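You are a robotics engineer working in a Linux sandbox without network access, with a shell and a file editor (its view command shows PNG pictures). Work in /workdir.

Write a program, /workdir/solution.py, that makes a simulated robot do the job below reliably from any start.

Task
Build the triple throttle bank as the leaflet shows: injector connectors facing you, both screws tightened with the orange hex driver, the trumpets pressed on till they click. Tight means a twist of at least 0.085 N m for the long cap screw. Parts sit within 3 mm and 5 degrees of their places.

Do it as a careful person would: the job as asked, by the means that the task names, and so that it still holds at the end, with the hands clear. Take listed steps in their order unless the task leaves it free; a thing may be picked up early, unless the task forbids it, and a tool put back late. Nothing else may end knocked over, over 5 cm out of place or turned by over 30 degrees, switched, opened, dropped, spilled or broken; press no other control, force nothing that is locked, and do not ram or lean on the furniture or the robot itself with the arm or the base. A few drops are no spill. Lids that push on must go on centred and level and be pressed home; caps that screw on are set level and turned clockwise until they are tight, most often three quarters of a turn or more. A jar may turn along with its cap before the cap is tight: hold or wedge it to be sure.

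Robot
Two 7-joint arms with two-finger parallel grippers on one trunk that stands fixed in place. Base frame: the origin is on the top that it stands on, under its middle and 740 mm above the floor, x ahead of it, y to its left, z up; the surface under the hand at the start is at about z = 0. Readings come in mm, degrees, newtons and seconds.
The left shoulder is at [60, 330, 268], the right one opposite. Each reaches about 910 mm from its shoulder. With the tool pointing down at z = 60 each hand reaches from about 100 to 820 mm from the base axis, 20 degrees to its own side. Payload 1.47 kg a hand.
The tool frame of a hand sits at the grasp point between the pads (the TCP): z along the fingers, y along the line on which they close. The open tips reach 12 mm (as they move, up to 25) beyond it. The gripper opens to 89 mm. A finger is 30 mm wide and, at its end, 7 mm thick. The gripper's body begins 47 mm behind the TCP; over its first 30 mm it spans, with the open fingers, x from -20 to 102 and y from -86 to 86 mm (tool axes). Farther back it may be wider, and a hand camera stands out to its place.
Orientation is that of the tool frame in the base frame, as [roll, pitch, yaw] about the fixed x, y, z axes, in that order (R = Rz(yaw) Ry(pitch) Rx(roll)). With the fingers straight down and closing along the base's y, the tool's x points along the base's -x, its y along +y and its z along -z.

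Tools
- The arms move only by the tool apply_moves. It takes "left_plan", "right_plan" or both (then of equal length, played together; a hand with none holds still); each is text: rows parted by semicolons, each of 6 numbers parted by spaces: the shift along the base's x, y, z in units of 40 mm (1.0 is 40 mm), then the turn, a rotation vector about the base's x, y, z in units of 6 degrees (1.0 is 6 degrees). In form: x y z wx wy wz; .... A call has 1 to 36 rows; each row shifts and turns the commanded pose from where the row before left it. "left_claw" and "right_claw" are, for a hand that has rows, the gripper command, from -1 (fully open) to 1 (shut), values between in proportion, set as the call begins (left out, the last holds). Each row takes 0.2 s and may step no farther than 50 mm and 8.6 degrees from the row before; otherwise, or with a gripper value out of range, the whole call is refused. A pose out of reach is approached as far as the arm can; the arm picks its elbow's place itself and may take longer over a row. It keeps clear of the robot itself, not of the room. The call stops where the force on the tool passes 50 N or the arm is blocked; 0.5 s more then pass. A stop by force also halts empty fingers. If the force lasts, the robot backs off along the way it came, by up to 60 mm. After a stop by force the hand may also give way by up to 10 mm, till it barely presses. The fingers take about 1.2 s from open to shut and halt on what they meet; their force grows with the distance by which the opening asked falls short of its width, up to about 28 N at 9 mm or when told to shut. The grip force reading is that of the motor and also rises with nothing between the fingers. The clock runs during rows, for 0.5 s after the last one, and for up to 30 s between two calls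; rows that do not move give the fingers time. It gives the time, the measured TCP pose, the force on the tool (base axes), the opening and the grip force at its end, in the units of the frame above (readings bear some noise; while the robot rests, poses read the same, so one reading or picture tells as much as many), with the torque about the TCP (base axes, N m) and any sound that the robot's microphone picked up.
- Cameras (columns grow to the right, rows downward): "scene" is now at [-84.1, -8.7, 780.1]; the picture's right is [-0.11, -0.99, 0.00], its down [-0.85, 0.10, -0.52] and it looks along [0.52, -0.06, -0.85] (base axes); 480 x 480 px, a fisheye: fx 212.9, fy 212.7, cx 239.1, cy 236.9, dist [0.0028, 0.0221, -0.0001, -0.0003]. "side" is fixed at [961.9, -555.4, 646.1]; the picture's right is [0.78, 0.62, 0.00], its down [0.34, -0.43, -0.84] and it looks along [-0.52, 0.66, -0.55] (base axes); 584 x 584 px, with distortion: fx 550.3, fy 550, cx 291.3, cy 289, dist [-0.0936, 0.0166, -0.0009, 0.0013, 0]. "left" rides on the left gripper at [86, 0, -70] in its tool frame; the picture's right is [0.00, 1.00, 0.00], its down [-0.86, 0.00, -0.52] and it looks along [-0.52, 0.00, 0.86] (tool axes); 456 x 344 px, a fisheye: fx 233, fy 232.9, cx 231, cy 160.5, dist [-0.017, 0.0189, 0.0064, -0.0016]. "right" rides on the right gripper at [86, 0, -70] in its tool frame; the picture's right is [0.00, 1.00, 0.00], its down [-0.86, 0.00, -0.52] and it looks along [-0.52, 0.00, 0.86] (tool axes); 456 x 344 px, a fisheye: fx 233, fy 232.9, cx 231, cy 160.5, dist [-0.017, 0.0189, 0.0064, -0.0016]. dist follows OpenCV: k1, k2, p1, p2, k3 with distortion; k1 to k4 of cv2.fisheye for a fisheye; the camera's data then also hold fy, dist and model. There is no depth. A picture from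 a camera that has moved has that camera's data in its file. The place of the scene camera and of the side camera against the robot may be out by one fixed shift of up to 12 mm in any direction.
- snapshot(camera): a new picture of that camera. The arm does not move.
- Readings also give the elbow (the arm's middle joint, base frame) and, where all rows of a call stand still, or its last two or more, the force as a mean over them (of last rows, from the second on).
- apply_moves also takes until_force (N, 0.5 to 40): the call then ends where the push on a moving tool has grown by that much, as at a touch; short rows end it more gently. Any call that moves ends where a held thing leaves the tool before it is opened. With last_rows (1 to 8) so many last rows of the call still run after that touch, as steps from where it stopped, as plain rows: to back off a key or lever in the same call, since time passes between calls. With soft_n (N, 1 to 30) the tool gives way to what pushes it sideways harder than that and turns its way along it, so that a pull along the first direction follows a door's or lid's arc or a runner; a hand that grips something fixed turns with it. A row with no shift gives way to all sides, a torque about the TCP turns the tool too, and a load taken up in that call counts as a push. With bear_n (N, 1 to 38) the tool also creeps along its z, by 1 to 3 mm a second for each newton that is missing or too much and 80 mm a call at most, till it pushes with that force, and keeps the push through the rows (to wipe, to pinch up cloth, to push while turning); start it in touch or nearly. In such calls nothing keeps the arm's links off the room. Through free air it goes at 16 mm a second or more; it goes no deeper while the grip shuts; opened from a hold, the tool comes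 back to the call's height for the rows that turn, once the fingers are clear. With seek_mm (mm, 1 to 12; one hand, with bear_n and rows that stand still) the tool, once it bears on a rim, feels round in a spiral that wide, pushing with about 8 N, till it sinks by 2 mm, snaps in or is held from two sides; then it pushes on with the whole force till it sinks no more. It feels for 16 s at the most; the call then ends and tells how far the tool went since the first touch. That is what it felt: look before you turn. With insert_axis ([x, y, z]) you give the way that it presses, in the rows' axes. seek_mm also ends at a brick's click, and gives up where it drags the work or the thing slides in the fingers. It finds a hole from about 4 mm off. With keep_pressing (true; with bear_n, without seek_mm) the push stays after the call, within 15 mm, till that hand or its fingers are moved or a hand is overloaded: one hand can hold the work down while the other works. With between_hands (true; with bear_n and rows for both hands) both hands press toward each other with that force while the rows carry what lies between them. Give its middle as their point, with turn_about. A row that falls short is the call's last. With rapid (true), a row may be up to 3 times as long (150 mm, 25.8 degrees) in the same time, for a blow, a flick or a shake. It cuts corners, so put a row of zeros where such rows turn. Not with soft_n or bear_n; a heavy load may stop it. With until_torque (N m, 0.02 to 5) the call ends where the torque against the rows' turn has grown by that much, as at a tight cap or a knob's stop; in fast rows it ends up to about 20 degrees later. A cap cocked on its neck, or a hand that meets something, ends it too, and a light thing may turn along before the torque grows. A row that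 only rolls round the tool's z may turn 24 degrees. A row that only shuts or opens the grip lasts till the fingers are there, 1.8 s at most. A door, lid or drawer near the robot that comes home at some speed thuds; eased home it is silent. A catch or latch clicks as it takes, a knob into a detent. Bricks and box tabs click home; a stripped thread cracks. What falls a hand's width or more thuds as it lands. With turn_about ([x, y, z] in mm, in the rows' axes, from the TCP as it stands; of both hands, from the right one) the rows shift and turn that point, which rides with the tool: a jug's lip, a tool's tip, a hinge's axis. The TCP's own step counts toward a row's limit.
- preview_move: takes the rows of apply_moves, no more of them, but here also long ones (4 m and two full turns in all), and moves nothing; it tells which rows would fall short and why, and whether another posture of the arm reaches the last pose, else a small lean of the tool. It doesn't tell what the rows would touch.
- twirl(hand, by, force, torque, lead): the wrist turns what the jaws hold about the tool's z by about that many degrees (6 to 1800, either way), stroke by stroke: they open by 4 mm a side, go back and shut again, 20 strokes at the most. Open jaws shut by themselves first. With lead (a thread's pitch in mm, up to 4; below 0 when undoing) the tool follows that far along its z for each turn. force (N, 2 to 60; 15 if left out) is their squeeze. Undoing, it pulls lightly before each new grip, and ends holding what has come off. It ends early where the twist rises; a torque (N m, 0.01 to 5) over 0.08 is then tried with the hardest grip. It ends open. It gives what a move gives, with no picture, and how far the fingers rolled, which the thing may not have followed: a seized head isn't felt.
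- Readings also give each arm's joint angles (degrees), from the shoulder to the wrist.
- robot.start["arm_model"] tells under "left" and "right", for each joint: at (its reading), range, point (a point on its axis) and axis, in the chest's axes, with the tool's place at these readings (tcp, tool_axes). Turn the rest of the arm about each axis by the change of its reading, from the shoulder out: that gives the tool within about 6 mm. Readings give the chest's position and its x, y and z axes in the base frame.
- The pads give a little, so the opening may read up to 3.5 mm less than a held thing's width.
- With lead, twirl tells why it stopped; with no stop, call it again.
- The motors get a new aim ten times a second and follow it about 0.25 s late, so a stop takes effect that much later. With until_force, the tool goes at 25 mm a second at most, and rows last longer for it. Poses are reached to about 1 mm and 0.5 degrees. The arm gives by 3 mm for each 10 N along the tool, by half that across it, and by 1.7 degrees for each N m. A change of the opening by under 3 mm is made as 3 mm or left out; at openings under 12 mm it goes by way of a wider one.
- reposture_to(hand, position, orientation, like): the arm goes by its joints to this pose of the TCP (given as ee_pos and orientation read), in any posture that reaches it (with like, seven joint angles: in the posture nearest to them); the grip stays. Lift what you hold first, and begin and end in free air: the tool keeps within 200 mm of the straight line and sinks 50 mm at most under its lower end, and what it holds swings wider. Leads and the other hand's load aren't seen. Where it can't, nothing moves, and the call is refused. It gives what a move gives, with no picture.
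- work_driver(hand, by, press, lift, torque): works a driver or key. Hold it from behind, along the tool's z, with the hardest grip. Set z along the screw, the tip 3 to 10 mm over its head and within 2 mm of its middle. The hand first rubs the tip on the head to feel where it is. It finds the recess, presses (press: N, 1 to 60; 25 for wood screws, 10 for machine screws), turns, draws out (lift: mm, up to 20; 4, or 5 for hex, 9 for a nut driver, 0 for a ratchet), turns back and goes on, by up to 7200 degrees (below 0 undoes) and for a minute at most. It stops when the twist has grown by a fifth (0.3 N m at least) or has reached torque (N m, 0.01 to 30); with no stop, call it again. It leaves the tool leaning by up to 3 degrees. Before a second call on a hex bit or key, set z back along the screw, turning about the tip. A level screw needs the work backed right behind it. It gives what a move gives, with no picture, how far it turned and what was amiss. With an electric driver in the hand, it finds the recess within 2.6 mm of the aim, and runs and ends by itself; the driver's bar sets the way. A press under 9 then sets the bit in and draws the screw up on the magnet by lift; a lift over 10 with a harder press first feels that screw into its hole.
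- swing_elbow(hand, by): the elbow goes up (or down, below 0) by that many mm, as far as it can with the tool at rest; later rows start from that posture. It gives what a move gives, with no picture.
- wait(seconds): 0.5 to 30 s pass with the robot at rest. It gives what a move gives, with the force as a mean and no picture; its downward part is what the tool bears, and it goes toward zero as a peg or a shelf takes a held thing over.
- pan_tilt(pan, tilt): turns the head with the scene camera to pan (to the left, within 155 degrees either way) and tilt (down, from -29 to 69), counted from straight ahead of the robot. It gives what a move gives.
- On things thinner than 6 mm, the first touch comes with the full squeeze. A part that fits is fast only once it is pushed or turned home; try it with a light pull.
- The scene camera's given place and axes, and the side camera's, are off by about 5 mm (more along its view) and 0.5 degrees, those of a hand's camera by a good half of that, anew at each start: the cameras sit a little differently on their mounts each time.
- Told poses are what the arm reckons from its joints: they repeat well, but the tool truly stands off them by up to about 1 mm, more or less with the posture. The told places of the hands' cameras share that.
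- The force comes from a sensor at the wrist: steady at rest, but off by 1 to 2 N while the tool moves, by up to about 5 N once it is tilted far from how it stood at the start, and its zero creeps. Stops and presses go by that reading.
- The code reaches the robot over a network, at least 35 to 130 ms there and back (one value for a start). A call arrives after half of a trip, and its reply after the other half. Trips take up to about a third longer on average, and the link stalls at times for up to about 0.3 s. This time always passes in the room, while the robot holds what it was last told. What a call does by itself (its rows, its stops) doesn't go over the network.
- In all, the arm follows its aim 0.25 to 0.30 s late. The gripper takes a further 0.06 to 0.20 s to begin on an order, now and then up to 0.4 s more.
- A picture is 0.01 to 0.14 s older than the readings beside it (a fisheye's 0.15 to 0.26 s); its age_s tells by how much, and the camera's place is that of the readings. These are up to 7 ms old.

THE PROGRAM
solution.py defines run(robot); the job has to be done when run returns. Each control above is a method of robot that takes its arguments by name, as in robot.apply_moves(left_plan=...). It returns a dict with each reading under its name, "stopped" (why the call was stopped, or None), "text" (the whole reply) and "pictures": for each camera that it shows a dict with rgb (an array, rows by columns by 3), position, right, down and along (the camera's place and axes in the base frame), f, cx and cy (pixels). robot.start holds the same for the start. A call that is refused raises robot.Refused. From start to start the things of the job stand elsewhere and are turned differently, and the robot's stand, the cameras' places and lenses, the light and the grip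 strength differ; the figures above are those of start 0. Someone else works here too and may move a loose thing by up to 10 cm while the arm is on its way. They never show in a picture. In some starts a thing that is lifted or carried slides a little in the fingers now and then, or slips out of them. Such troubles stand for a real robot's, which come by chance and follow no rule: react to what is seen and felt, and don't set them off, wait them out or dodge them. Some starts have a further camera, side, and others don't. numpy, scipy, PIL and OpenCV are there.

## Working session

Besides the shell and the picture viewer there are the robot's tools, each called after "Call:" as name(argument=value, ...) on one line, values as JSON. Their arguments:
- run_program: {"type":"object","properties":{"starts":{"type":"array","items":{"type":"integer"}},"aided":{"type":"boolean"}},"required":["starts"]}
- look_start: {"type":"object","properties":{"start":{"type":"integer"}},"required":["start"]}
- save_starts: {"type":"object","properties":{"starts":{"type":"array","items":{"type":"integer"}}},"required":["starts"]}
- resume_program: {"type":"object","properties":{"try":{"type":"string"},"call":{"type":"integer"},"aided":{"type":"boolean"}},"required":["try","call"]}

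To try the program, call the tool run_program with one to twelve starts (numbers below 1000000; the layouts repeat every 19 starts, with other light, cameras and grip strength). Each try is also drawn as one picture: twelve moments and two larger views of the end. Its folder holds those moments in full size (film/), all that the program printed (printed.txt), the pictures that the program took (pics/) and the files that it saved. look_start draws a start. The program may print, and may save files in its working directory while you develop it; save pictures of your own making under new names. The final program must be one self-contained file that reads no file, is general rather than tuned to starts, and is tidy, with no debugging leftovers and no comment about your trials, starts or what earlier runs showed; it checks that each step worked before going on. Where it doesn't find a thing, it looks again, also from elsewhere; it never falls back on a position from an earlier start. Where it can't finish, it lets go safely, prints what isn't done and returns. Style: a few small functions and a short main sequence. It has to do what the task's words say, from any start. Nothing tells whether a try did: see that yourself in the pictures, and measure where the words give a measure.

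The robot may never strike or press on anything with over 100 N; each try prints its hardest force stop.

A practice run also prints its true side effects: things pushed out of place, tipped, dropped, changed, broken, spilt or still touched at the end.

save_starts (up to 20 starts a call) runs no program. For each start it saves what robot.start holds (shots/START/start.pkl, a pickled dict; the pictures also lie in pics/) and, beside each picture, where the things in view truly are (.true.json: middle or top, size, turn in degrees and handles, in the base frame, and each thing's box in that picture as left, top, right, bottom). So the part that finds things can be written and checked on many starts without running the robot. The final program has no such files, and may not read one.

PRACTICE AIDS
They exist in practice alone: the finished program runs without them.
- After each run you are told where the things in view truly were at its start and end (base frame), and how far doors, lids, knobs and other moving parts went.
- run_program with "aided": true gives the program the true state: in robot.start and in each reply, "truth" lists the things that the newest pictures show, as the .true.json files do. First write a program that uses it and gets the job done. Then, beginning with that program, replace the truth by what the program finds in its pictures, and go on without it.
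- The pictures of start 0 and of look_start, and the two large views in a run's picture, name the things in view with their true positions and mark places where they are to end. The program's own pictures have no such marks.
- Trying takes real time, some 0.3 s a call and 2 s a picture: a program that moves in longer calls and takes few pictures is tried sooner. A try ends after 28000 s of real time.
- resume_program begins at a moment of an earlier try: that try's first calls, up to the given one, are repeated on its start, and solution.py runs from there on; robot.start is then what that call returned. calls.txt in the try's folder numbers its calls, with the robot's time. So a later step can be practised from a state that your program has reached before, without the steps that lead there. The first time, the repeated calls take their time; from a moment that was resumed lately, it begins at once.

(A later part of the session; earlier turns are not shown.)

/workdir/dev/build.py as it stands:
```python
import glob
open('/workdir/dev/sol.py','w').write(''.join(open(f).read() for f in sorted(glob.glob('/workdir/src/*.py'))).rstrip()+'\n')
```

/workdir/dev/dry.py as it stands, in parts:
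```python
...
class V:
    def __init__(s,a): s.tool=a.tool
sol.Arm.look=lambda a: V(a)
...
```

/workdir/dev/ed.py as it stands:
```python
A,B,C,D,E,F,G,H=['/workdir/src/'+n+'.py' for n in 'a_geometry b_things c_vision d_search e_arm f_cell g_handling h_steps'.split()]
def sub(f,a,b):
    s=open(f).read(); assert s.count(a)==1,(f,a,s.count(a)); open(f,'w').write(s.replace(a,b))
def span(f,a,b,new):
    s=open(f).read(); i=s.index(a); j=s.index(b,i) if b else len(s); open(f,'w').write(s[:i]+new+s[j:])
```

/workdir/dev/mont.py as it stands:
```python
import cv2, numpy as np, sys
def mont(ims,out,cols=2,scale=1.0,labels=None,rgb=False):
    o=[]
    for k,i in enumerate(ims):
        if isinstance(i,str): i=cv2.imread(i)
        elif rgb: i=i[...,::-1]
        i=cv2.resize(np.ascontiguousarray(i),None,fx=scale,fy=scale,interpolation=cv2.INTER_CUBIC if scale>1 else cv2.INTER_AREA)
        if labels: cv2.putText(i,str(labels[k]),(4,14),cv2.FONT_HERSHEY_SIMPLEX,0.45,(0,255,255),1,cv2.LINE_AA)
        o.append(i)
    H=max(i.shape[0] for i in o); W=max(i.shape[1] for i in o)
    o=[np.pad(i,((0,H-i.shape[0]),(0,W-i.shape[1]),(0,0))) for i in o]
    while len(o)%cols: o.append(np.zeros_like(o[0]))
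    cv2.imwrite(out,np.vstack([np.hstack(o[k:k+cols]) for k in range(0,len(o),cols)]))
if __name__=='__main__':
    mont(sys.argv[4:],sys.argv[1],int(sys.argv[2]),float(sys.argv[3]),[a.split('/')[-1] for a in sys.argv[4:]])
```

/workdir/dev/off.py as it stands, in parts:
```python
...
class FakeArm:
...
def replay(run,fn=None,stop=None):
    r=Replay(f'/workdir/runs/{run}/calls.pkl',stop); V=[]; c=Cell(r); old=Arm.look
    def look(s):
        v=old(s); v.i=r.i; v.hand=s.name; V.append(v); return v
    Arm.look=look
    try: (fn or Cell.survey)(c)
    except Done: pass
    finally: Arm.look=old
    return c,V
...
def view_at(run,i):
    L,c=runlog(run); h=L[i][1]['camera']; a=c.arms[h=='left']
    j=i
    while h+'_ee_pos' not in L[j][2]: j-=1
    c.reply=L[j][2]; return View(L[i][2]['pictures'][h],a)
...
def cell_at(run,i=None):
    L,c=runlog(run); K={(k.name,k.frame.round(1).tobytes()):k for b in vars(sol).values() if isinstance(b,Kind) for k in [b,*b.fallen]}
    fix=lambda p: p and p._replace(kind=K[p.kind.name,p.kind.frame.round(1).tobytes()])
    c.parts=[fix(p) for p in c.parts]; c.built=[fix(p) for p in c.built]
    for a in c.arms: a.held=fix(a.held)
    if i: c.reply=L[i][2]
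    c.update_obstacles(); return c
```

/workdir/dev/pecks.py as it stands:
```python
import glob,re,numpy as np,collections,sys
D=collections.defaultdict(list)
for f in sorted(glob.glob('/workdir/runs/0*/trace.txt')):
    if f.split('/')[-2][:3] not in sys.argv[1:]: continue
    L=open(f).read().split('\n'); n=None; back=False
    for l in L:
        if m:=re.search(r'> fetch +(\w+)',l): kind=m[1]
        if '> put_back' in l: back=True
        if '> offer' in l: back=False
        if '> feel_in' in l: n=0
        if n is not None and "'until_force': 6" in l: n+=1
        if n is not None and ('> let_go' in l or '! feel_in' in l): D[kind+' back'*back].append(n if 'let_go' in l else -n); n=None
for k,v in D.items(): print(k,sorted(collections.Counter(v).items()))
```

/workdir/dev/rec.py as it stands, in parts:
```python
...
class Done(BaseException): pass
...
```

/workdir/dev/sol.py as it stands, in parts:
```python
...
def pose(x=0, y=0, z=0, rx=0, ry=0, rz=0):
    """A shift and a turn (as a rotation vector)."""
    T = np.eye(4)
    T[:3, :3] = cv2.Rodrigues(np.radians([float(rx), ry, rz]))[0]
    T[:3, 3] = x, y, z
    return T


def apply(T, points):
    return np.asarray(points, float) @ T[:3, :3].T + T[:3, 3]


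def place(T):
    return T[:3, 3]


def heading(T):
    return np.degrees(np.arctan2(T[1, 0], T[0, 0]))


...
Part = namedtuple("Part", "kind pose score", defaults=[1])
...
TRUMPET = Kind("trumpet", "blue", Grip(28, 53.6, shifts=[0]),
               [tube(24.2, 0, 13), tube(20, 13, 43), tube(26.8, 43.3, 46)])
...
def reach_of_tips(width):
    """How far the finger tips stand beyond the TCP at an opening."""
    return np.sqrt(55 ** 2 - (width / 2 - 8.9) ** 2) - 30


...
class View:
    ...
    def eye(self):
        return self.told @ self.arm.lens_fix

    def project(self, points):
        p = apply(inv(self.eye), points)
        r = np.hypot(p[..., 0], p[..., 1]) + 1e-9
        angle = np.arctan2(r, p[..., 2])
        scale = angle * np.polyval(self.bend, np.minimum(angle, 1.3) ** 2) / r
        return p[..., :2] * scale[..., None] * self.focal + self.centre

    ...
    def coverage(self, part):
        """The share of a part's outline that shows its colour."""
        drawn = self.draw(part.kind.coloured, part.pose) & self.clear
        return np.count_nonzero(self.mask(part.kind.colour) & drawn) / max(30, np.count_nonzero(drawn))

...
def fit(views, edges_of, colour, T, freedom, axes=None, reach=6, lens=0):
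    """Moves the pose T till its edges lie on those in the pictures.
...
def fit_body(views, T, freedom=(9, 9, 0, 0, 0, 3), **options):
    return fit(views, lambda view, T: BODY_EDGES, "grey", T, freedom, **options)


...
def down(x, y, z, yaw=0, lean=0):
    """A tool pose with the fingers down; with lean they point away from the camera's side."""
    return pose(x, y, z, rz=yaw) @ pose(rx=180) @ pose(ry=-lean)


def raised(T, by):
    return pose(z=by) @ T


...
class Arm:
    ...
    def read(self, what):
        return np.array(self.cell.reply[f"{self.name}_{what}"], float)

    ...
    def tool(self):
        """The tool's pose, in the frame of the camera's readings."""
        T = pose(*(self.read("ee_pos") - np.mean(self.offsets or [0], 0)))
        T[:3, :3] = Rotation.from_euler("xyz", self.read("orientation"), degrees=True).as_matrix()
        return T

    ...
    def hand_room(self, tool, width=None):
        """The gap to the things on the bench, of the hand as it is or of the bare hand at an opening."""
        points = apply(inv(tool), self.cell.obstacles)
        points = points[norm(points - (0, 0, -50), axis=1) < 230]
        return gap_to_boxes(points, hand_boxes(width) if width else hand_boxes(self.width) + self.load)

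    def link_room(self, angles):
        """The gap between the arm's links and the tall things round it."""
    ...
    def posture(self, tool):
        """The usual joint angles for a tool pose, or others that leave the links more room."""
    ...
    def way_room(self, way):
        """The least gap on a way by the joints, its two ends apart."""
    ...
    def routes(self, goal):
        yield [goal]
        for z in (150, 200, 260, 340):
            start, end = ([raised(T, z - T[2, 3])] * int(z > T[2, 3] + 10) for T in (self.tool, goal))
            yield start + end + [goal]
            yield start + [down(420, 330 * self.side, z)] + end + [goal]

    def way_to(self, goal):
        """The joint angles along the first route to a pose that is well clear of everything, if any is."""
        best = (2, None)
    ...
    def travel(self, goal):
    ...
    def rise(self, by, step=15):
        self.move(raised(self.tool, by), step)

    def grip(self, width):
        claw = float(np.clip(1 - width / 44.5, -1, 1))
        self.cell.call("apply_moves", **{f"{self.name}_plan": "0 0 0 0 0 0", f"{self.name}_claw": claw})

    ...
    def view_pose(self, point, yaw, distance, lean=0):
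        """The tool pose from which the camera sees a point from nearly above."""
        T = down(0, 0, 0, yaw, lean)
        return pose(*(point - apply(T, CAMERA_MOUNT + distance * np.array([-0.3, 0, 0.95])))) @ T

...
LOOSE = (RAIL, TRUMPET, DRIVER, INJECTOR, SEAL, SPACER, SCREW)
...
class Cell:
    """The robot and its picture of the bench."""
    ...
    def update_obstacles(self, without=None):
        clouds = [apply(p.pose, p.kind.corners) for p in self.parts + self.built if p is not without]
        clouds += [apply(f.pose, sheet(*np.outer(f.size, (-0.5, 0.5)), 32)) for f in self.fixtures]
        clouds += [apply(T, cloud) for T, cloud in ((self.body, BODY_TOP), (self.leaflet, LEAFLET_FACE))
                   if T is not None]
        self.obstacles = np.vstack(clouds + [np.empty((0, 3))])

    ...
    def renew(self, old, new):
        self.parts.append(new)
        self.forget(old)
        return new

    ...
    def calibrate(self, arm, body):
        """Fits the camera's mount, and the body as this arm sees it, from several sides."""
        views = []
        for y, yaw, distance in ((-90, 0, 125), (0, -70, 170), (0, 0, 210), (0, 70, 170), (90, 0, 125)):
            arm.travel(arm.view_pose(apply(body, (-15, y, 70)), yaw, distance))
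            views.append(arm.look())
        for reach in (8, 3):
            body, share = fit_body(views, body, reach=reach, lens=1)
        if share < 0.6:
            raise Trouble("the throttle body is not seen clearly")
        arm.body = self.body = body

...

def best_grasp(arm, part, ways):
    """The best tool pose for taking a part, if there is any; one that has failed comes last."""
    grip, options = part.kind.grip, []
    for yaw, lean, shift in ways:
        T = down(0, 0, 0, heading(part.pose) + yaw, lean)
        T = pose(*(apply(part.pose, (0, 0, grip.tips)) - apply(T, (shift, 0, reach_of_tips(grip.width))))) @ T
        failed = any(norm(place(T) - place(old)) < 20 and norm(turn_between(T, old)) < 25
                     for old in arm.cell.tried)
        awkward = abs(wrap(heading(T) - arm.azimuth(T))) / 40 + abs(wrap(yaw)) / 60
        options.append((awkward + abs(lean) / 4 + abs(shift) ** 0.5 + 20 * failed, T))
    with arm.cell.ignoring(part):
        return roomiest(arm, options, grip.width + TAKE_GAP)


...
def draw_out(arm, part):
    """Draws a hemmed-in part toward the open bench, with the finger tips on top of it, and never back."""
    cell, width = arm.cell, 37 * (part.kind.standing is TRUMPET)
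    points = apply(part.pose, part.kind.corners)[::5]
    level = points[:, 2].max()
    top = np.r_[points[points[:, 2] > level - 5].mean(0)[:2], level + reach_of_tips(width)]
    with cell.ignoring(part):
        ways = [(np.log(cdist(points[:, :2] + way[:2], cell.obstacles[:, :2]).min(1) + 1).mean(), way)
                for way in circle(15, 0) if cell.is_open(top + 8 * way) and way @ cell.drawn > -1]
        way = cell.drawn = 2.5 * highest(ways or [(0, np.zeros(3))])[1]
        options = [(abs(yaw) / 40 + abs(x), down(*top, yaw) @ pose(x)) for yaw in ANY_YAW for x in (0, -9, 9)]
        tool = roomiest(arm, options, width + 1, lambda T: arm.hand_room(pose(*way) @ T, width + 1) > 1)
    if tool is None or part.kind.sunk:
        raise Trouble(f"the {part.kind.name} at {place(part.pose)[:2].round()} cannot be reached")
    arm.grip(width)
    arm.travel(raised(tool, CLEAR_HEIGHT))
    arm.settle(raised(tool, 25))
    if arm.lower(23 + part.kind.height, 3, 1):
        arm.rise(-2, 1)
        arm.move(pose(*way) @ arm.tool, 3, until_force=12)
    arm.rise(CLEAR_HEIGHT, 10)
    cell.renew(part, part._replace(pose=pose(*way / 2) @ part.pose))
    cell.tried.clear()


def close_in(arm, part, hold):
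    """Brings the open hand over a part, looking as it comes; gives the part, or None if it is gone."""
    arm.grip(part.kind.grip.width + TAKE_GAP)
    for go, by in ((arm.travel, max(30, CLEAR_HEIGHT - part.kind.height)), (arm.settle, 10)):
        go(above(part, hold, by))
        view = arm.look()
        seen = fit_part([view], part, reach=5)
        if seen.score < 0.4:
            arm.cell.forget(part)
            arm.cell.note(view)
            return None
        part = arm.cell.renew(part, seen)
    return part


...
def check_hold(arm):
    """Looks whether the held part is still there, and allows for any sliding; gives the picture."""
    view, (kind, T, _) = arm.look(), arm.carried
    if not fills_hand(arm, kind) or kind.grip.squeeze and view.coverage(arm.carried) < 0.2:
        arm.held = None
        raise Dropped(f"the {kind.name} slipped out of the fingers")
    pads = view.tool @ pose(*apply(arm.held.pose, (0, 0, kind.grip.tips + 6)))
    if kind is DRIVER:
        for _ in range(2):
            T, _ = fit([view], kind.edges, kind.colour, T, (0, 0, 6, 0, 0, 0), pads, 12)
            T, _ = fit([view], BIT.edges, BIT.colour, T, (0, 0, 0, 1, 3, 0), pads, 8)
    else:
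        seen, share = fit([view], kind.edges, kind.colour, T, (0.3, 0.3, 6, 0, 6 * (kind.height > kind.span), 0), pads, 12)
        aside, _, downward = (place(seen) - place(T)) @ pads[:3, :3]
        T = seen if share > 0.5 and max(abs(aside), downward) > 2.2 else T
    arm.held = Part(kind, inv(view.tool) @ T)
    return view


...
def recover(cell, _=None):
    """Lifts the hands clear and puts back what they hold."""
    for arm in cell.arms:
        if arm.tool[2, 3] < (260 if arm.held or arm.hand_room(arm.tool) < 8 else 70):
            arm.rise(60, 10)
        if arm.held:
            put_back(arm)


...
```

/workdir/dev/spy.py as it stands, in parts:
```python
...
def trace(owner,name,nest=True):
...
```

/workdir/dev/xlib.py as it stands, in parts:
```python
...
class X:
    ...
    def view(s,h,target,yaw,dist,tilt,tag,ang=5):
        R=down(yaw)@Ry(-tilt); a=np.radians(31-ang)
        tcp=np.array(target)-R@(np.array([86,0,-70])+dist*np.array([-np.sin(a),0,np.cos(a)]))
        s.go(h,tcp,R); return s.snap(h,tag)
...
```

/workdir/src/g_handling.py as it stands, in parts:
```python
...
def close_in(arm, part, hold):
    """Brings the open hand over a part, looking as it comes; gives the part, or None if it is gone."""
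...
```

```bash
cd /workdir/dev; python3 - <<'EOF'
from ed import *
sub(G,'''def best_grasp(arm, part, ways):''','''def tips_at(point, width, yaw, lean, shift):
    """The tool pose that has the finger tips at a point, shifted along their edge."""
    T = down(0, 0, 0, yaw, lean)
    return pose(*(point - apply(T, (shift, 0, reach_of_tips(width))))) @ T


def best_grasp(arm, part, ways):''')
sub(G,'''        T = down(0, 0, 0, heading(part.pose) + yaw, lean)
        T = pose(*(apply(part.pose, (0, 0, grip.tips)) - apply(T, (shift, 0, reach_of_tips(grip.width))))) @ T
''','''        dip = (15 * np.sign(lean) - shift) * np.sin(np.radians(lean))  # of the fingers' lower corner
        lift = max(0, dip + min(2, grip.tips) - grip.tips)
        T = tips_at(apply(part.pose, (0, 0, grip.tips + lift)), grip.width, heading(part.pose) + yaw, lean, shift)
''')
sub(G,"abs(shift) ** 0.5 + 20 * failed, T))","abs(shift) ** 0.5 + lift + 20 * failed, T))")
sub(G,'''    top = np.r_[points[points[:, 2] > level - 5].mean(0)[:2], level + reach_of_tips(width)]
''','''    top = np.r_[points[points[:, 2] > level - 5].mean(0)[:2], level]
    cell.tried.clear()
''')
sub(G,'''        options = [(abs(yaw) / 40 + abs(x), down(*top, yaw) @ pose(x)) for yaw in ANY_YAW for x in (0, -9, 9)]
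''','''        options = [(abs(yaw) / 40 + abs(shift), tips_at(top, width, yaw, lean, shift))
                   for yaw in ANY_YAW for lean, shift in ((0, 0), (0, -9), (0, 9), (25, 14))]
''')
sub(G,'''    cell.renew(part, part._replace(pose=pose(*way / 2) @ part.pose))
    cell.tried.clear()
''','''    cell.renew(part, part._replace(pose=pose(*way / 2) @ part.pose))
''')
sub(G,'''        if seen.score < 0.4:
''','''        if seen.score < 0.4 or view.coverage(seen) < 0.2:
''')
span(G,'        seen, share = fit([view], kind.edges, kind.colour, T, (0.3','    arm.held = Part(kind, inv(view.tool)','''        freedom = (0.3, 0.3, 6, 0, 6 * (kind.height > kind.span), 0)
        seen, share = fit([view], kind.edges, kind.colour, T, freedom, pads, 12)
        pixels = norm(view.project(place(seen)) - view.project(place(T)))
        T = seen if share > 0.5 and (T[2, 3] - seen[2, 3] > 2.5 or pixels > 4) else T
''')
EOF
python3 build.py; cat rec.py; cat > t38.py <<'EOF'
from off import *
import os
runs=[os.path.basename(d) for d in sorted(glob.glob('/workdir/runs/0[34]*')) if os.path.exists(d+'/calls.pkl')]
runs=[r for r in runs if r[:3] in('034','035','036','049')][int(sys.argv[1])::2]
orig=sol.fit_body
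class Stop(Exception): pass
for run in runs:
    out=[]
    def cal(c,arm,body):
        views=[]
        for y,yaw,d in ((-90,0,125),(0,-70,170),(0,0,210),(0,70,170),(90,0,125)):
            arm.travel(arm.view_pose(apply(body,(-15,y,70)),yaw,d)); views.append(arm.look())
        for seq in ((8,3),(14,8,3),(20,14,8,3)):
            arm.lens_fix=np.eye(4); b=body
            for r in seq: b,share=fit_body(views,b,reach=r,lens=1)
            out.append(f'{share:.2f}')
        out.append(str(place(arm.lens_fix))+'|')
        arm.body=c.body=b
        if arm.name=='left': raise Done()
    Cell.calibrate=cal
    try: replay(run)
    except Exception as e: out.append(repr(e)[:60])
    print(run,*out,flush=True)
EOF
python3 t38.py 0 > /tmp/a.txt 2>&1 & python3 t38.py 1 > /tmp/b.txt 2>&1; wait; cat /tmp/a.txt /tmp/b.txt | sort
```

```text
"""Recording proxy for development."""
import pickle,sys
class Rec:
    def __init__(s,robot): s._r=robot; s.start=robot.start; s.Refused=robot.Refused; s.log=[('start',{},robot.start)]; s.truth=robot.start.get('truth')
    def __getattr__(s,name):
        f=getattr(s._r,name)
        def g(**k):
            try: r=f(**k)
            except s.Refused as e: s.log.append((name,k,str(e))); raise
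            s.log.append((name,k,dict(r))); return r
        return g
    def save(s): pickle.dump(s.log,open('calls.pkl','wb'))
class Refused(Exception): pass
class Done(BaseException): pass
class Replay:
    Refused=Refused
    def __init__(s,f,stop=None): s.log=pickle.load(open(f,'rb')); s.start=s.log[0][2]; s.i=0; s.stop=stop or len(s.log)-1
    def __getattr__(s,name):
        def g(**k):
            s.i+=1
            if s.i>s.stop: raise Done()
            n,kk,r=s.log[s.i]
            if n!=name: print('DIVERGED at',s.i,n,name); raise Done()
            if isinstance(r,str): raise Refused(r)
            return r
        return g
034_start1 0.93 0.93 0.93 [ 0.4 -0.9  0.4]| 0.92 0.92 0.92 [1.3 2.  0.7]|
034_start11 0.91 0.91 0.91 [0.9 2.2 2.8]| 0.91 0.91 0.91 [ 2.8  0.3 -1. ]|
034_start8 0.92 0.92 0.92 [-1.1  0.9  1. ]| 0.93 0.93 0.93 [0.4 0.9 0.3]|
034_start9 0.92 0.92 0.92 [-0.5 -0.9  8.4]| 0.93 0.93 0.93 [ 0.8  0.4 -3.7]|
035_start1 0.92 0.92 0.92 [ 0.2 -0.2  0.7]| 0.92 0.92 0.92 [1.4 2.1 0.7]|
035_start12 0.94 0.94 0.94 [ 2.4 -1.8 -1.6]| 0.93 0.93 0.93 [3.2 2.  3.4]|
035_start16 0.93 0.93 0.93 [0.5 0.9 0.3]| 0.92 0.92 0.92 [ 2.  -3.2 -4. ]|
035_start2 0.90 0.90 0.90 [ 1.6 -0.4 -0.3]| 0.91 0.91 0.91 [ 1.9  2.  -3.7]|
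035_start7 0.92 0.92 0.92 [ 2.4 -0.9 -2. ]| 0.93 0.93 0.93 [ 0.4 -0.6 -2.3]|
035_start8 0.93 0.92 0.92 [-0.9  0.9  1. ]| 0.93 0.93 0.93 [0.4 0.8 0.4]|
036_start2 0.90 0.90 0.90 [ 1.5 -0.6 -0.3]| 0.91 0.91 0.91 [ 1.8  1.7 -3.9]|
036_start7 0.93 0.93 0.93 [ 2.3 -1.2 -1.9]| 0.93 0.93 0.93 [ 0.4 -0.6 -2.3]|
036_start8 0.93 0.93 0.93 [-0.9  1.   0.9]| 0.93 0.93 0.93 [0.4 0.5 0.3]|
036_start9 0.92 0.92 0.93 [-0.7 -1.   8.2]| 0.93 0.93 0.93 [ 0.6  0.4 -3.4]|
049_start27 0.92 0.92 0.92 [ 3.  -0.4 -3.2]| 0.92 0.92 0.92 [ 0.7 -1.6  4.8]|
049_start28 0.91 0.91 0.91 [1.7 1.4 0.5]| 0.91 0.91 0.91 [2.3 3.1 6.5]|
049_start29 0.89 0.89 0.89 [-0.2 -4.5  5.5]| 0.90 0.90 0.90 [-0.1  2.5  1.7]|
049_start30 0.90 0.90 0.90 [ 0.5 -2.8  3.8]| 0.91 0.91 0.91 [-1.8  1.  -3.4]|
049_start31 0.91 0.91 0.91 [2.1 2.4 4.1]| 0.91 0.91 0.91 [ 0.7 -1.3 -1.1]|
049_start32 0.88 0.88 0.88 [-0.1 -2.6  0.9]| 0.37 0.89 0.89 [ 0.1  1.9 -8.6]|
```

```bash
cd /workdir/dev; python3 - <<'EOF'
from ed import *
sub(F,'for reach in (8, 3):','for reach in (20, 14, 8, 3):')
EOF
python3 build.py; sh() { sed -n "${2}p" ../runs/049_start$1/trace.txt | sed "s/^ *//; s/{'until_force': \([0-9]*\)}/uf\1/; s/{'[a-z]*_claw': \(.\{3,4\}\)[0-9]*}/claw\1/; s/ apply / /" | cut -c1-${3:-170}; echo; }; sed -n '950,1120p' ../runs/049_start30/trace.txt | grep -vE "uf8|'until_force': 8\} $|fit_part" | sed 's/^ *//' | cut -c1-150 | head -90; cat > t39.py <<'EOF'
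from off import *
c=cell_at('049_start32',1087); a=c.arms[1]
c.parts=[]; c.built=[p for p in c.built if p.kind is not TRUMPET or p.pose[1,3]<-100]; c.update_obstacles()
a.held=Part(TRUMPET,inv(a.tool)@pose(281,233,80))
print(a.read('joint angles'),a.link_room(a.read('joint angles')),a.hand_room(a.tool))
for yaw in (-45,-15,0,15,45):
  goal=down(400,-44,173,yaw)
  for route in a.routes(goal):
    way=[a.read('joint angles'),*map(a.posture,route)]
    print(yaw,[place(T).round().tolist() for T in route],[q is not None for q in way],a.way_room(way) if all(q is not None for q in way) else None)
EOF
python3 t39.py | head -30
```

```text
#601 710s apply l [496.0 195.2 71.9 h-14.8] F [-0.3  0.1 -0.3] w 9.5 {'left_claw': 1.0} 
#603 look TRUE screw [490.0, 197.0, 30.0] y90.0 t0
#604 712s apply l [495.8 195.5 80.6 h-14.8] F [-0.7  0.  -0.5] w 9.5  
#605 714s apply l [495.7 195.4 150.9 h-14.8] F [-0.5  0.4 -0.5] w 9.5  
< fetch left
> offer left [25.0 -40.0 56.5 h0.0] 38.50
#606 715s repos l [514.9 35.8 175.3 h-9.9 t3.3] F [-0.8 -0.1 -0.3] w 9.5  
> check_hold left
#609 HELD screw err(tool) [ 14.7 -17.  137.4] tilt 87 dyaw  w 0.0
! check_hold the screw slipped out of the fingers
REFUSED reposture_to {'hand': 'left', 'position': [482.244775155393, -114.90780242207788, 202.84987348956793], 'orientation': [179.89969313281964, -0.
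! offer the screw slipped out of the fingers
> seen_at left screw [25.0 -40.0 56.5 h0.0]
#611 look TRUE screw [521.0, 4.0, 4.0] y15.0 t87
= fit_body () [450.5 -74.8 -0.0 h-0.1] -> ([450.1 -74.8 -0.0 h-0.2] 0.67)
! seen_at the screw is not in its place
PRINT Trouble: the screw is not in its place.
> recover 
> fetch  screw
> plan_grasp left screw[490.7 152.9 4.0 h-0.0] s0.92
< plan_grasp ([5.8 -1.6 66.9 h-15.0] True)
> close_in left screw[490.7 152.9 4.0 h-0.0] s0.92 [5.8 -1.6 66.9 h-15.0]
#612 720s apply l [507.8 -19.2 182.6 h-6.9 t2.5] F [-0.8  0.  -0.5] w 22.0 {'left_claw': 0.5056179775280899} 
#613 722s repos l [497.0 150.9 113.7 h-15.0] F [-1.   0.  -0.1] w 22.0  
#615 look TRUE screw [490.0, 153.0, 30.0] y90.0 t0
#618 look TRUE screw [490.0, 153.0, 30.0] y90.0 t0
< close_in screw[490.2 153.2 4.0 h-0.0] s1.00
> take left screw[490.2 153.2 4.0 h-0.0] s1.00 [5.8 -1.6 66.9 h-15.0]
#626 734s apply l [496.4 151.6 70.5 h-15.0] F [-0.8  0.   0. ] w 9.5 {'left_claw': 1.0} 
#628 look TRUE screw [490.0, 153.0, 30.0] y90.0 t0
#629 737s apply l [496.1 151.8 80.6 h-15.0] F [-0.4 -0.1 -0.7] w 9.5  
#630 738s apply l [496.2 151.6 150.5 h-15.0] F [-0.5  0.  -0.5] w 9.5  
< fetch left
> offer left [25.0 -40.0 56.5 h0.0] 38.50
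#631 740s repos l [506.8 13.4 173.4 h-9.6 t2.7] F [-0.8  0.2 -0.5] w 9.5  
#632 742s repos l [482.8 -113.8 200.8 h0.0] F [-0.5 -0.1 -0.2] w 9.5  
> check_hold left
#635 HELD screw err(tool) [ 0.3  0.8 -0.3] tilt 1 dyaw  w 9.5
SLIDE grey [ 0.8  0.4 -0.5] tilt 0.9 s0.67
< check_hold 
= fit_body () [450.5 -74.8 -0.0 h-0.1] -> ([450.7 -74.5 -0.0 h0.1] 0.60)
< offer [482.8 -114.6 123.0 h0.1]
> feel_in left [482.8 -114.6 123.0 h0.1] 38.50 5
#641 756s apply l [482.0 -114.9 123.3 h0.0] F [-1.  -0.2 -0.1] w 9.5 {'until_force': 6} {'stopped': "stopped in row 30 (left hand): the force on the t
> let_go left 40
#642 757s apply l [482.4 -113.9 122.9 h0.0] F [-0.7  0.1 -0.2] w 18.5 {'left_claw': 0.5730337078651686} 
#643 759s apply l [482.4 -114.5 163.7 h0.0] F [-0.6 -0.2 -0.1] w 18.5  
> seen_at left screw [25.0 -40.0 56.5 h0.0]
#645 look TRUE spacer [475.0, -115.0, 75.0] y-66.0 t0 TRUE screw [475.0, -115.0, 82.0] y103.0 t0
= fit_body () [450.5 -74.8 -0.0 h-0.1] -> ([450.7 -74.7 -0.0 h0.1] 0.54)
< seen_at [-0.1 -0.1 0.0 h0.0]
> fetch  screw
#646 762s apply l [482.3 -114.2 163.1 h0.0] F [-0.7 -0.2 -0.1] w 88.8 {'left_claw': -1.0} 
#647 765s repos l [488.7 174.6 149.6 h-59.9] F [-0.7  0.1 -0.1] w 88.8  
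#648 766s repos l [488.2 174.5 118.8 h-59.9] F [-0.9 -0.1 -0.1] w 88.8  
#650 look
#651 770s repos l [488.9 174.5 119.1 h-0.1] F [-0.6 -0.3 -0.5] w 88.8  
#653 look
#654 773s repos l [488.9 174.3 118.9 h59.9] F [-0.8  0.1 -0.5] w 88.8  
#656 look
#657 776s repos l [420.4 470.0 319.9 h-0.1 t0.4] F [-0.5  0.  -0.3] w 88.8  
#658 778s apply r [420.1 -470.3 320.5 h0.1] F [-0.7 -0.1 -0.2] w 88.8 {'right_claw': -1.0} 
#659 780s repos r [385.5 -375.9 120.0 h-60.0] F [-0.6 -0.4  0. ] w 88.8  
#661 look
#662 783s repos r [385.8 -376.4 120.0 h0.3] F [-0.7  0.   0. ] w 88.8  
#664 look
#665 786s repos r [385.6 -376.3 120.1 h60.0] F [-0.7  0.  -0.2] w 88.8  
#667 look
#668 789s repos r [359.7 -450.2 211.0 h-0.2] F [-0.8 -0.4 -0.3] w 88.8  
#670 look
#671 793s repos r [359.5 -301.1 210.3 h0.1] F [-0.3 -0.3 -0.2] w 88.8  
#673 look
#674 796s repos r [489.4 -450.2 209.8 h0.1] F [-0.9  0.  -0.2] w 88.8  
#676 look
#677 800s repos r [490.2 -301.9 210.3 h0.1] F [-0.8 -0.1 -0.3] w 88.8  
#679 look
#680 802s repos r [420.0 -472.4 321.2 h0.1 t0.4] F [-0.3 -0.8  0.4] w 88.8  
> sight left fallen screw[525.5 -18.1 -0.0 h-77.7] s0.38 0
#681 804s repos l [509.2 -6.7 148.5 h-36.8 t0.3] F [-1.  -0.6 -0.1] w 88.8  
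#683 look TRUE screw [521.0, 4.0, 4.0] y15.0 t87
< sight fallen screw[526.3 -16.8 -0.0 h-77.2] s0.52
> plan_grasp left fallen screw[526.3 -16.8 -0.0 h-77.2] s0.52
< plan_grasp (None False)
> draw_out left fallen screw[526.3 -16.8 -0.0 h-77.2] s0.52
#684 808s apply l [510.3 -6.0 148.7 h-36.7] F [-0.3 -0.2 -0.3] w 0.0 {'left_claw': 1.0} 
#685 809s repos l [525.0 -7.1 118.6 h0.0] F [-0.7  0.   0.1] w 0.0  
#689 820s apply l [524.5 -6.5 30.9 h0.0] F [-0.8  0.1  0.4] w 0.0 {'until_force': 3} {'stopped': "stopped in row 30 (left hand): the force on the tool
#690 821s apply l [524.9 -6.5 30.9 h0.0] F [-1.9  1.2  4. ] w 0.0  
#691 824s apply l [563.1 -6.3 30.6 h0.1] F [-2.1  1.5  4.1] w 0.0 {'until_force': 12} 
#692 827s apply l [561.8 -6.5 113.4 h0.0] F [-1.3 -0.2 -0.4] w 0.0  
[ 43.2 -43.5 -21.5 167.9 -17.9  54.8  -7.3] 13.531392813527447 7.574635941396964
-45 [[400.0, -44.0, 173.0]] [True, True] -3.6936970225526125
-45 [[281.0, 233.0, 150.0], [400.0, -44.0, 173.0]] [True, True, True] -0.133395837236435
-45 [[281.0, 233.0, 150.0], [420.0, 330.0, 150.0], [400.0, -44.0, 173.0]] [True, True, True, True] 1.6290138565207997
-45 [[281.0, 233.0, 200.0], [400.0, -44.0, 200.0], [400.0, -44.0, 173.0]] [True, True, True, True] -3.282979787502825
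-45 [[281.0, 233.0, 200.0], [420.0, 330.0, 200.0], [400.0, -44.0, 200.0], [400.0, -44.0, 173.0]] [True, True, True, True, True] -3.282979787502825
-45 [[281.0, 233.0, 260.0], [400.0, -44.0, 260.0], [400.0, -44.0, 173.0]] [True, True, True, True] -4.233424263712095
-45 [[281.0, 233.0, 260.0], [420.0, 330.0, 260.0], [400.0, -44.0, 260.0], [400.0, -44.0, 173.0]] [True, True, True, True, True] -4.233424263712095
-45 [[281.0, 233.0, 340.0], [400.0, -44.0, 340.0], [400.0, -44.0, 173.0]] [True, True, True, True] -2.9608290804039257
-45 [[281.0, 233.0, 340.0], [420.0, 330.0, 340.0], [400.0, -44.0, 340.0], [400.0, -44.0, 173.0]] [True, True, True, True, True] -2.9608290804039257
-15 [[400.0, -44.0, 173.0]] [True, True] -5.255122949801148
-15 [[281.0, 233.0, 150.0], [400.0, -44.0, 173.0]] [True, True, True] 0.04090026522607104
-15 [[281.0, 233.0, 150.0], [420.0, 330.0, 150.0], [400.0, -44.0, 173.0]] [True, True, True, True] 1.1271489621615416
-15 [[281.0, 233.0, 200.0], [400.0, -44.0, 200.0], [400.0, -44.0, 173.0]] [True, True, True, True] -3.282979787502825
-15 [[281.0, 233.0, 200.0], [420.0, 330.0, 200.0], [400.0, -44.0, 200.0], [400.0, -44.0, 173.0]] [True, True, True, True, True] -3.282979787502825
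-15 [[281.0, 233.0, 260.0], [400.0, -44.0, 260.0], [400.0, -44.0, 173.0]] [True, True, True, True] -4.233424263712095
-15 [[281.0, 233.0, 260.0], [420.0, 330.0, 260.0], [400.0, -44.0, 260.0], [400.0, -44.0, 173.0]] [True, True, True, True, True] -4.233424263712095
-15 [[281.0, 233.0, 340.0], [400.0, -44.0, 340.0], [400.0, -44.0, 173.0]] [True, True, True, True] -2.9608290804039257
-15 [[281.0, 233.0, 340.0], [420.0, 330.0, 340.0], [400.0, -44.0, 340.0], [400.0, -44.0, 173.0]] [True, True, True, True, True] -2.9608290804039257
0 [[400.0, -44.0, 173.0]] [True, True] -4.9963877153885505
0 [[281.0, 233.0, 150.0], [400.0, -44.0, 173.0]] [True, True, True] 0.11306443617485229
0 [[281.0, 233.0, 150.0], [420.0, 330.0, 150.0], [400.0, -44.0, 173.0]] [True, True, True, True] 1.127058368127166
0 [[281.0, 233.0, 200.0], [400.0, -44.0, 200.0], [400.0, -44.0, 173.0]] [True, True, True, True] -3.282979787502825
0 [[281.0, 233.0, 200.0], [420.0, 330.0, 200.0], [400.0, -44.0, 200.0], [400.0, -44.0, 173.0]] [True, True, True, True, True] -3.282979787502825
0 [[281.0, 233.0, 260.0], [400.0, -44.0, 260.0], [400.0, -44.0, 173.0]] [True, True, True, True] -4.233424263712095
0 [[281.0, 233.0, 260.0], [420.0, 330.0, 260.0], [400.0, -44.0, 260.0], [400.0, -44.0, 173.0]] [True, True, True, True, True] -4.233424263712095
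0 [[281.0, 233.0, 340.0], [400.0, -44.0, 340.0], [400.0, -44.0, 173.0]] [True, True, True, True] -2.9608290804039257
0 [[281.0, 233.0, 340.0], [420.0, 330.0, 340.0], [400.0, -44.0, 340.0], [400.0, -44.0, 173.0]] [True, True, True, True, True] -2.9608290804039257
15 [[400.0, -44.0, 173.0]] [True, True] -4.575001003429989
15 [[281.0, 233.0, 150.0], [400.0, -44.0, 173.0]] [True, True, True] -0.25305866466199234
```

```bash
cd /workdir/runs; grep -c "PRINT.*no free way" 0[3-4]*/trace.txt | grep -v ":0"; cd ../dev; cat >> t39.py <<'EOF'
print('----')
goal=down(400,-44,173,0)
for dx,dy,dz in ((80,40,0),(80,0,0),(80,40,40),(60,60,20),(100,50,20)):
    route=[pose(dx,dy,dz)@a.tool,down(420,330,200),raised(goal,27),goal]; way=[a.read('joint angles'),*map(a.posture,route)]
    print(dx,dy,dz,a.way_room(way),[a.way_room(way[i:i+2]) for i in range(4)], way[1])
for z in (0,20,40,70,100): print(z,a.hand_room(raised(a.tool,z)),a.link_room(a.posture(raised(a.tool,z))),a.posture(raised(a.tool,z)))
EOF
python3 t39.py | sed -n '/----/,$p'
```

```text
035_start2/trace.txt:6
035_start8/trace.txt:6
037_start10/trace.txt:9
037_start4/trace.txt:12
047_start4/trace.txt:1
049_start32/trace.txt:1
----
80 40 0 5.541215281290496 [np.float64(5.541215281290496), np.float64(24.94482036042571), np.float64(30.615271503196443), 20] [ 30.  -25.4 -20.  157.4 -11.4  47.1 -25.3]
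80 0 0 2.6381575485016926 [np.float64(2.6381575485016926), np.float64(24.954678887420712), np.float64(30.615271503196443), 20] [ 30.  -22.2 -12.5 155.8  -6.4  46.1 -22.1]
80 40 40 5.655103917240356 [np.float64(5.655103917240356), np.float64(57.08602649841738), np.float64(30.615271503196443), 20] [ 30.  -30.2 -18.7 153.5 -11.2  55.8 -24.9]
60 60 20 20 [20, np.float64(42.7221713569637), np.float64(30.615271503196443), 20] [ 30.  -34.6 -22.8 159.3 -15.7  54.1 -24.8]
100 50 20 5.317940883022428 [np.float64(5.317940883022428), np.float64(44.957206634677576), np.float64(30.615271503196443), 20] [ 30.  -24.  -21.6 152.4 -11.1  50.5 -27.8]
0 7.574635941396964 48.73632779327977 [ 60.  -50.4 -39.1 166.8 -33.7  61.    5.5]
20 2.067620595862735 40.69953888164905 [ 60.  -52.6 -36.5 164.7 -31.3  65.3   5. ]
40 -0.6592602284719078 34.44298017834383 [ 60.  -54.1 -34.  162.3 -29.   69.1   4.5]
70 -0.6592602284719078 27.73490259444163 [ 60.  -55.3 -30.7 158.4 -25.9  74.3   3.8]
100 6.94221027673639 23.558913022366596 [ 60.  -55.6 -27.9 154.1 -23.1  79.    3. ]
```

```bash
cd /workdir/dev; python3 - <<'EOF'
from ed import *
sub(E,'''            yield start + [down(420, 330 * self.side, z)] + end + [goal]
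''','''            yield start + [down(420, 330 * self.side, z)] + end + [goal]
        for x, y in ((60, 60), (80, 0), (60, -60)):  # out from under something
            yield [pose(x, y, 20) @ self.tool, down(420, 330 * self.side, 200), raised(goal, 40), goal]
''')
sub(H,'''        if arm.tool[2, 3] < (260 if arm.held or arm.hand_room(arm.tool) < 8 else 70):
            arm.rise(60, 10)
''','''        room, room_above = arm.hand_room(arm.tool), arm.hand_room(raised(arm.tool, 60))
        if arm.tool[2, 3] < (260 if arm.held or room < 8 else 70) and room_above >= min(room, 3):
            arm.rise(60, 10)
''')
EOF
python3 build.py; (python3 dry.py 0 > /tmp/dry0.txt) & (python3 dry.py 60 $(seq 19 37) > /tmp/dry30.txt); wait; cut -c1-200 /tmp/dry0.txt /tmp/dry30.txt | grep -v " ok " ; grep -c " ok " /tmp/dry0.txt /tmp/dry30.txt
```

```text
/tmp/dry0.txt:0
/tmp/dry30.txt:0Traceback (most recent call last):
  File "/workdir/dev/dry.py", line 73, in <module>
    go(c,R,s)
    ~~^^^^^^^
  File "/workdir/dev/dry.py", line 64, in go
    for st in steps: R.tag=st.__name__; st(c,at)
                                        ~~^^^^^^
  File "/workdir/dev/sol.py", line 1270, in fit_seal
    fit_loosely(cell, SEAL, pose(*at, 48), 3, 6)
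    ~~~~~~~~~~~^^^^^^^^^^^^^^^^^^^^^^^^^^^^^^^^^
  File "/workdir/dev/sol.py", line 1261, in fit_loosely
    arm = fetch(cell, kind)
  File "/workdir/dev/sol.py", line 1202, in fetch
    if pick_up(cell, kind):
       ~~~~~~~^^^^^^^^^^^^
  File "/workdir/dev/sol.py", line 1193, in pick_up
    if part := close_in(arm, part, hold):
               ~~~~~~~~^^^^^^^^^^^^^^^^^
  File "/workdir/dev/sol.py", line 1068, in close_in
    if seen.score < 0.4 or view.coverage(seen) < 0.2:
                           ^^^^^^^^^^^^^
AttributeError: 'V' object has no attribute 'coverage'
Traceback (most recent call last):
  File "/workdir/dev/dry.py", line 73, in <module>
    go(c,R,s)
    ~~^^^^^^^
  File "/workdir/dev/dry.py", line 64, in go
    for st in steps: R.tag=st.__name__; st(c,at)
                                        ~~^^^^^^
  File "/workdir/dev/sol.py", line 1270, in fit_seal
    fit_loosely(cell, SEAL, pose(*at, 48), 3, 6)
    ~~~~~~~~~~~^^^^^^^^^^^^^^^^^^^^^^^^^^^^^^^^^
  File "/workdir/dev/sol.py", line 1261, in fit_loosely
    arm = fetch(cell, kind)
  File "/workdir/dev/sol.py", line 1202, in fetch
    if pick_up(cell, kind):
       ~~~~~~~^^^^^^^^^^^^
  File "/workdir/dev/sol.py", line 1193, in pick_up
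    if part := close_in(arm, part, hold):
               ~~~~~~~~^^^^^^^^^^^^^^^^^
  File "/workdir/dev/sol.py", line 1068, in close_in
    if seen.score < 0.4 or view.coverage(seen) < 0.2:
                           ^^^^^^^^^^^^^
AttributeError: 'V' object has no attribute 'coverage'
```

```bash
cd /workdir/dev; sed -i 's/    def __init__(s,a): s.tool=a.tool/    def __init__(s,a): s.tool=a.tool\n    def coverage(s,p): return 1/' dry.py; cat > t40.py <<'EOF'
from off import *
import re,os,collections
K={k.name:k for k in LOOSE}; D=collections.defaultdict(list)
for d in sorted(glob.glob('/workdir/runs/04[89]*')):
    run=os.path.basename(d); L=open(d+'/trace.txt').read().split('\n'); on=False
    for i,l in enumerate(L):
        if '> close_in' in l: on=True
        if '< close_in' in l or '> ' in l and 'close_in' not in l and 'fit_part' not in l: on=False
        if on and (m:=re.search(r'= fit_part .*-> (fallen )?(\w+)\[(\S+) (\S+) (\S+) h([-\d.]+).*s([\d.]+)',l)) and 'look' in L[i-1]:
            v=view_at(run,int(L[i-1].split()[0][1:])); T=pose(*map(float,m.groups()[2:5]),rz=float(m[6]))
            cov=max(v.coverage(Part(k,T)) for k in (K[m[2]].fallen if m[1] else [K[m[2]]]))
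            D[(m[1] or '')+m[2]].append((round(cov,2),float(m[7])))
for k,v in D.items(): print(k,len(v),sorted(v)[:7])
EOF
(python3 t40.py; python3 dry.py 0 > /tmp/dry0.txt) & (python3 dry.py 60 $(seq 19 37) > /tmp/dry30.txt); wait; cut -c1-200 /tmp/dry0.txt /tmp/dry30.txt | grep -v " ok " ; grep -c " ok " /tmp/dry0.txt /tmp/dry30.txt
```

```text
screw 44 [(np.float64(0.84), 0.88), (np.float64(0.85), 1.0), (np.float64(0.87), 0.94), (np.float64(0.87), 1.0), (np.float64(0.87), 1.0), (np.float64(0.88), 0.94), (np.float64(0.88), 1.0)]
fallen screw 20 [(np.float64(0.7), 0.96), (np.float64(0.71), 0.94), (np.float64(0.74), 0.94), (np.float64(0.78), 0.91), (np.float64(0.78), 0.94), (np.float64(0.79), 0.95), (np.float64(0.81), 0.84)]
trumpet 54 [(np.float64(0.85), 0.89), (np.float64(0.87), 0.9), (np.float64(0.87), 0.97), (np.float64(0.87), 0.97), (np.float64(0.88), 0.93), (np.float64(0.88), 0.95), (np.float64(0.88), 0.95)]
fallen trumpet 14 [(np.float64(0.83), 0.85), (np.float64(0.84), 0.9), (np.float64(0.85), 0.86), (np.float64(0.89), 0.9), (np.float64(0.9), 0.97), (np.float64(0.91), 0.68), (np.float64(0.91), 0.97)]
driver 28 [(np.float64(0.79), 0.9), (np.float64(0.8), 0.89), (np.float64(0.81), 0.98), (np.float64(0.81), 1.0), (np.float64(0.81), 1.0), (np.float64(0.82), 0.99), (np.float64(0.82), 0.99)]
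fallen driver 12 [(np.float64(0.72), 0.93), (np.float64(0.78), 0.9), (np.float64(0.78), 1.0), (np.float64(0.79), 1.0), (np.float64(0.86), 0.94), (np.float64(0.88), 0.95), (np.float64(0.9), 0.96)]
injector 49 [(np.float64(0.61), 0.84), (np.float64(0.63), 0.69), (np.float64(0.69), 0.88), (np.float64(0.7), 0.88), (np.float64(0.7), 0.9), (np.float64(0.7), 0.96), (np.float64(0.71), 0.9)]
fallen injector 29 [(np.float64(0.54), 0.6), (np.float64(0.55), 0.52), (np.float64(0.55), 0.58), (np.float64(0.61), 0.33), (np.float64(0.61), 0.4), (np.float64(0.62), 0.3), (np.float64(0.64), 0.66)]
spacer 40 [(np.float64(0.78), 1.0), (np.float64(0.78), 1.0), (np.float64(0.79), 1.0), (np.float64(0.8), 1.0), (np.float64(0.8), 1.0), (np.float64(0.8), 1.0), (np.float64(0.8), 1.0)]
seal 60 [(np.float64(0.0), 0.41), (np.float64(0.73), 0.7), (np.float64(0.78), 0.65), (np.float64(0.82), 0.94), (np.float64(0.83), 1.0), (np.float64(0.83), 1.0), (np.float64(0.83), 1.0)]
rail 27 [(np.float64(0.9), 0.56), (np.float64(0.91), 0.6), (np.float64(0.93), 0.94), (np.float64(0.94), 0.69), (np.float64(0.95), 0.6), (np.float64(0.95), 0.63), (np.float64(0.95), 0.68)]
fallen spacer 16 [(np.float64(0.83), 1.0), (np.float64(0.86), 0.91), (np.float64(0.86), 1.0), (np.float64(0.87), 1.0), (np.float64(0.88), 0.98), (np.float64(0.89), 0.95), (np.float64(0.89), 1.0)]
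fallen rail 4 [(np.float64(0.87), 0.49), (np.float64(0.88), 0.72), (np.float64(0.88), 0.74), (np.float64(0.89), 0.72)]
29 !!! fit_seal: the right hand has no free way to [ 252. -311.  112.] {'link': (38, 'fit_seal'), 'j6': (29, 'seal[ 487 -239]h-171l0')} takes 1
/tmp/dry0.txt:19
/tmp/dry30.txt:18
```

```bash
cd /workdir/dev; sed -i 's/if seen.score < 0.4 or view.coverage(seen) < 0.2:/if seen.score < 0.4 or view.coverage(seen) < 0.3:/' ../src/g_handling.py; python3 build.py
```

```text
(no output)
```

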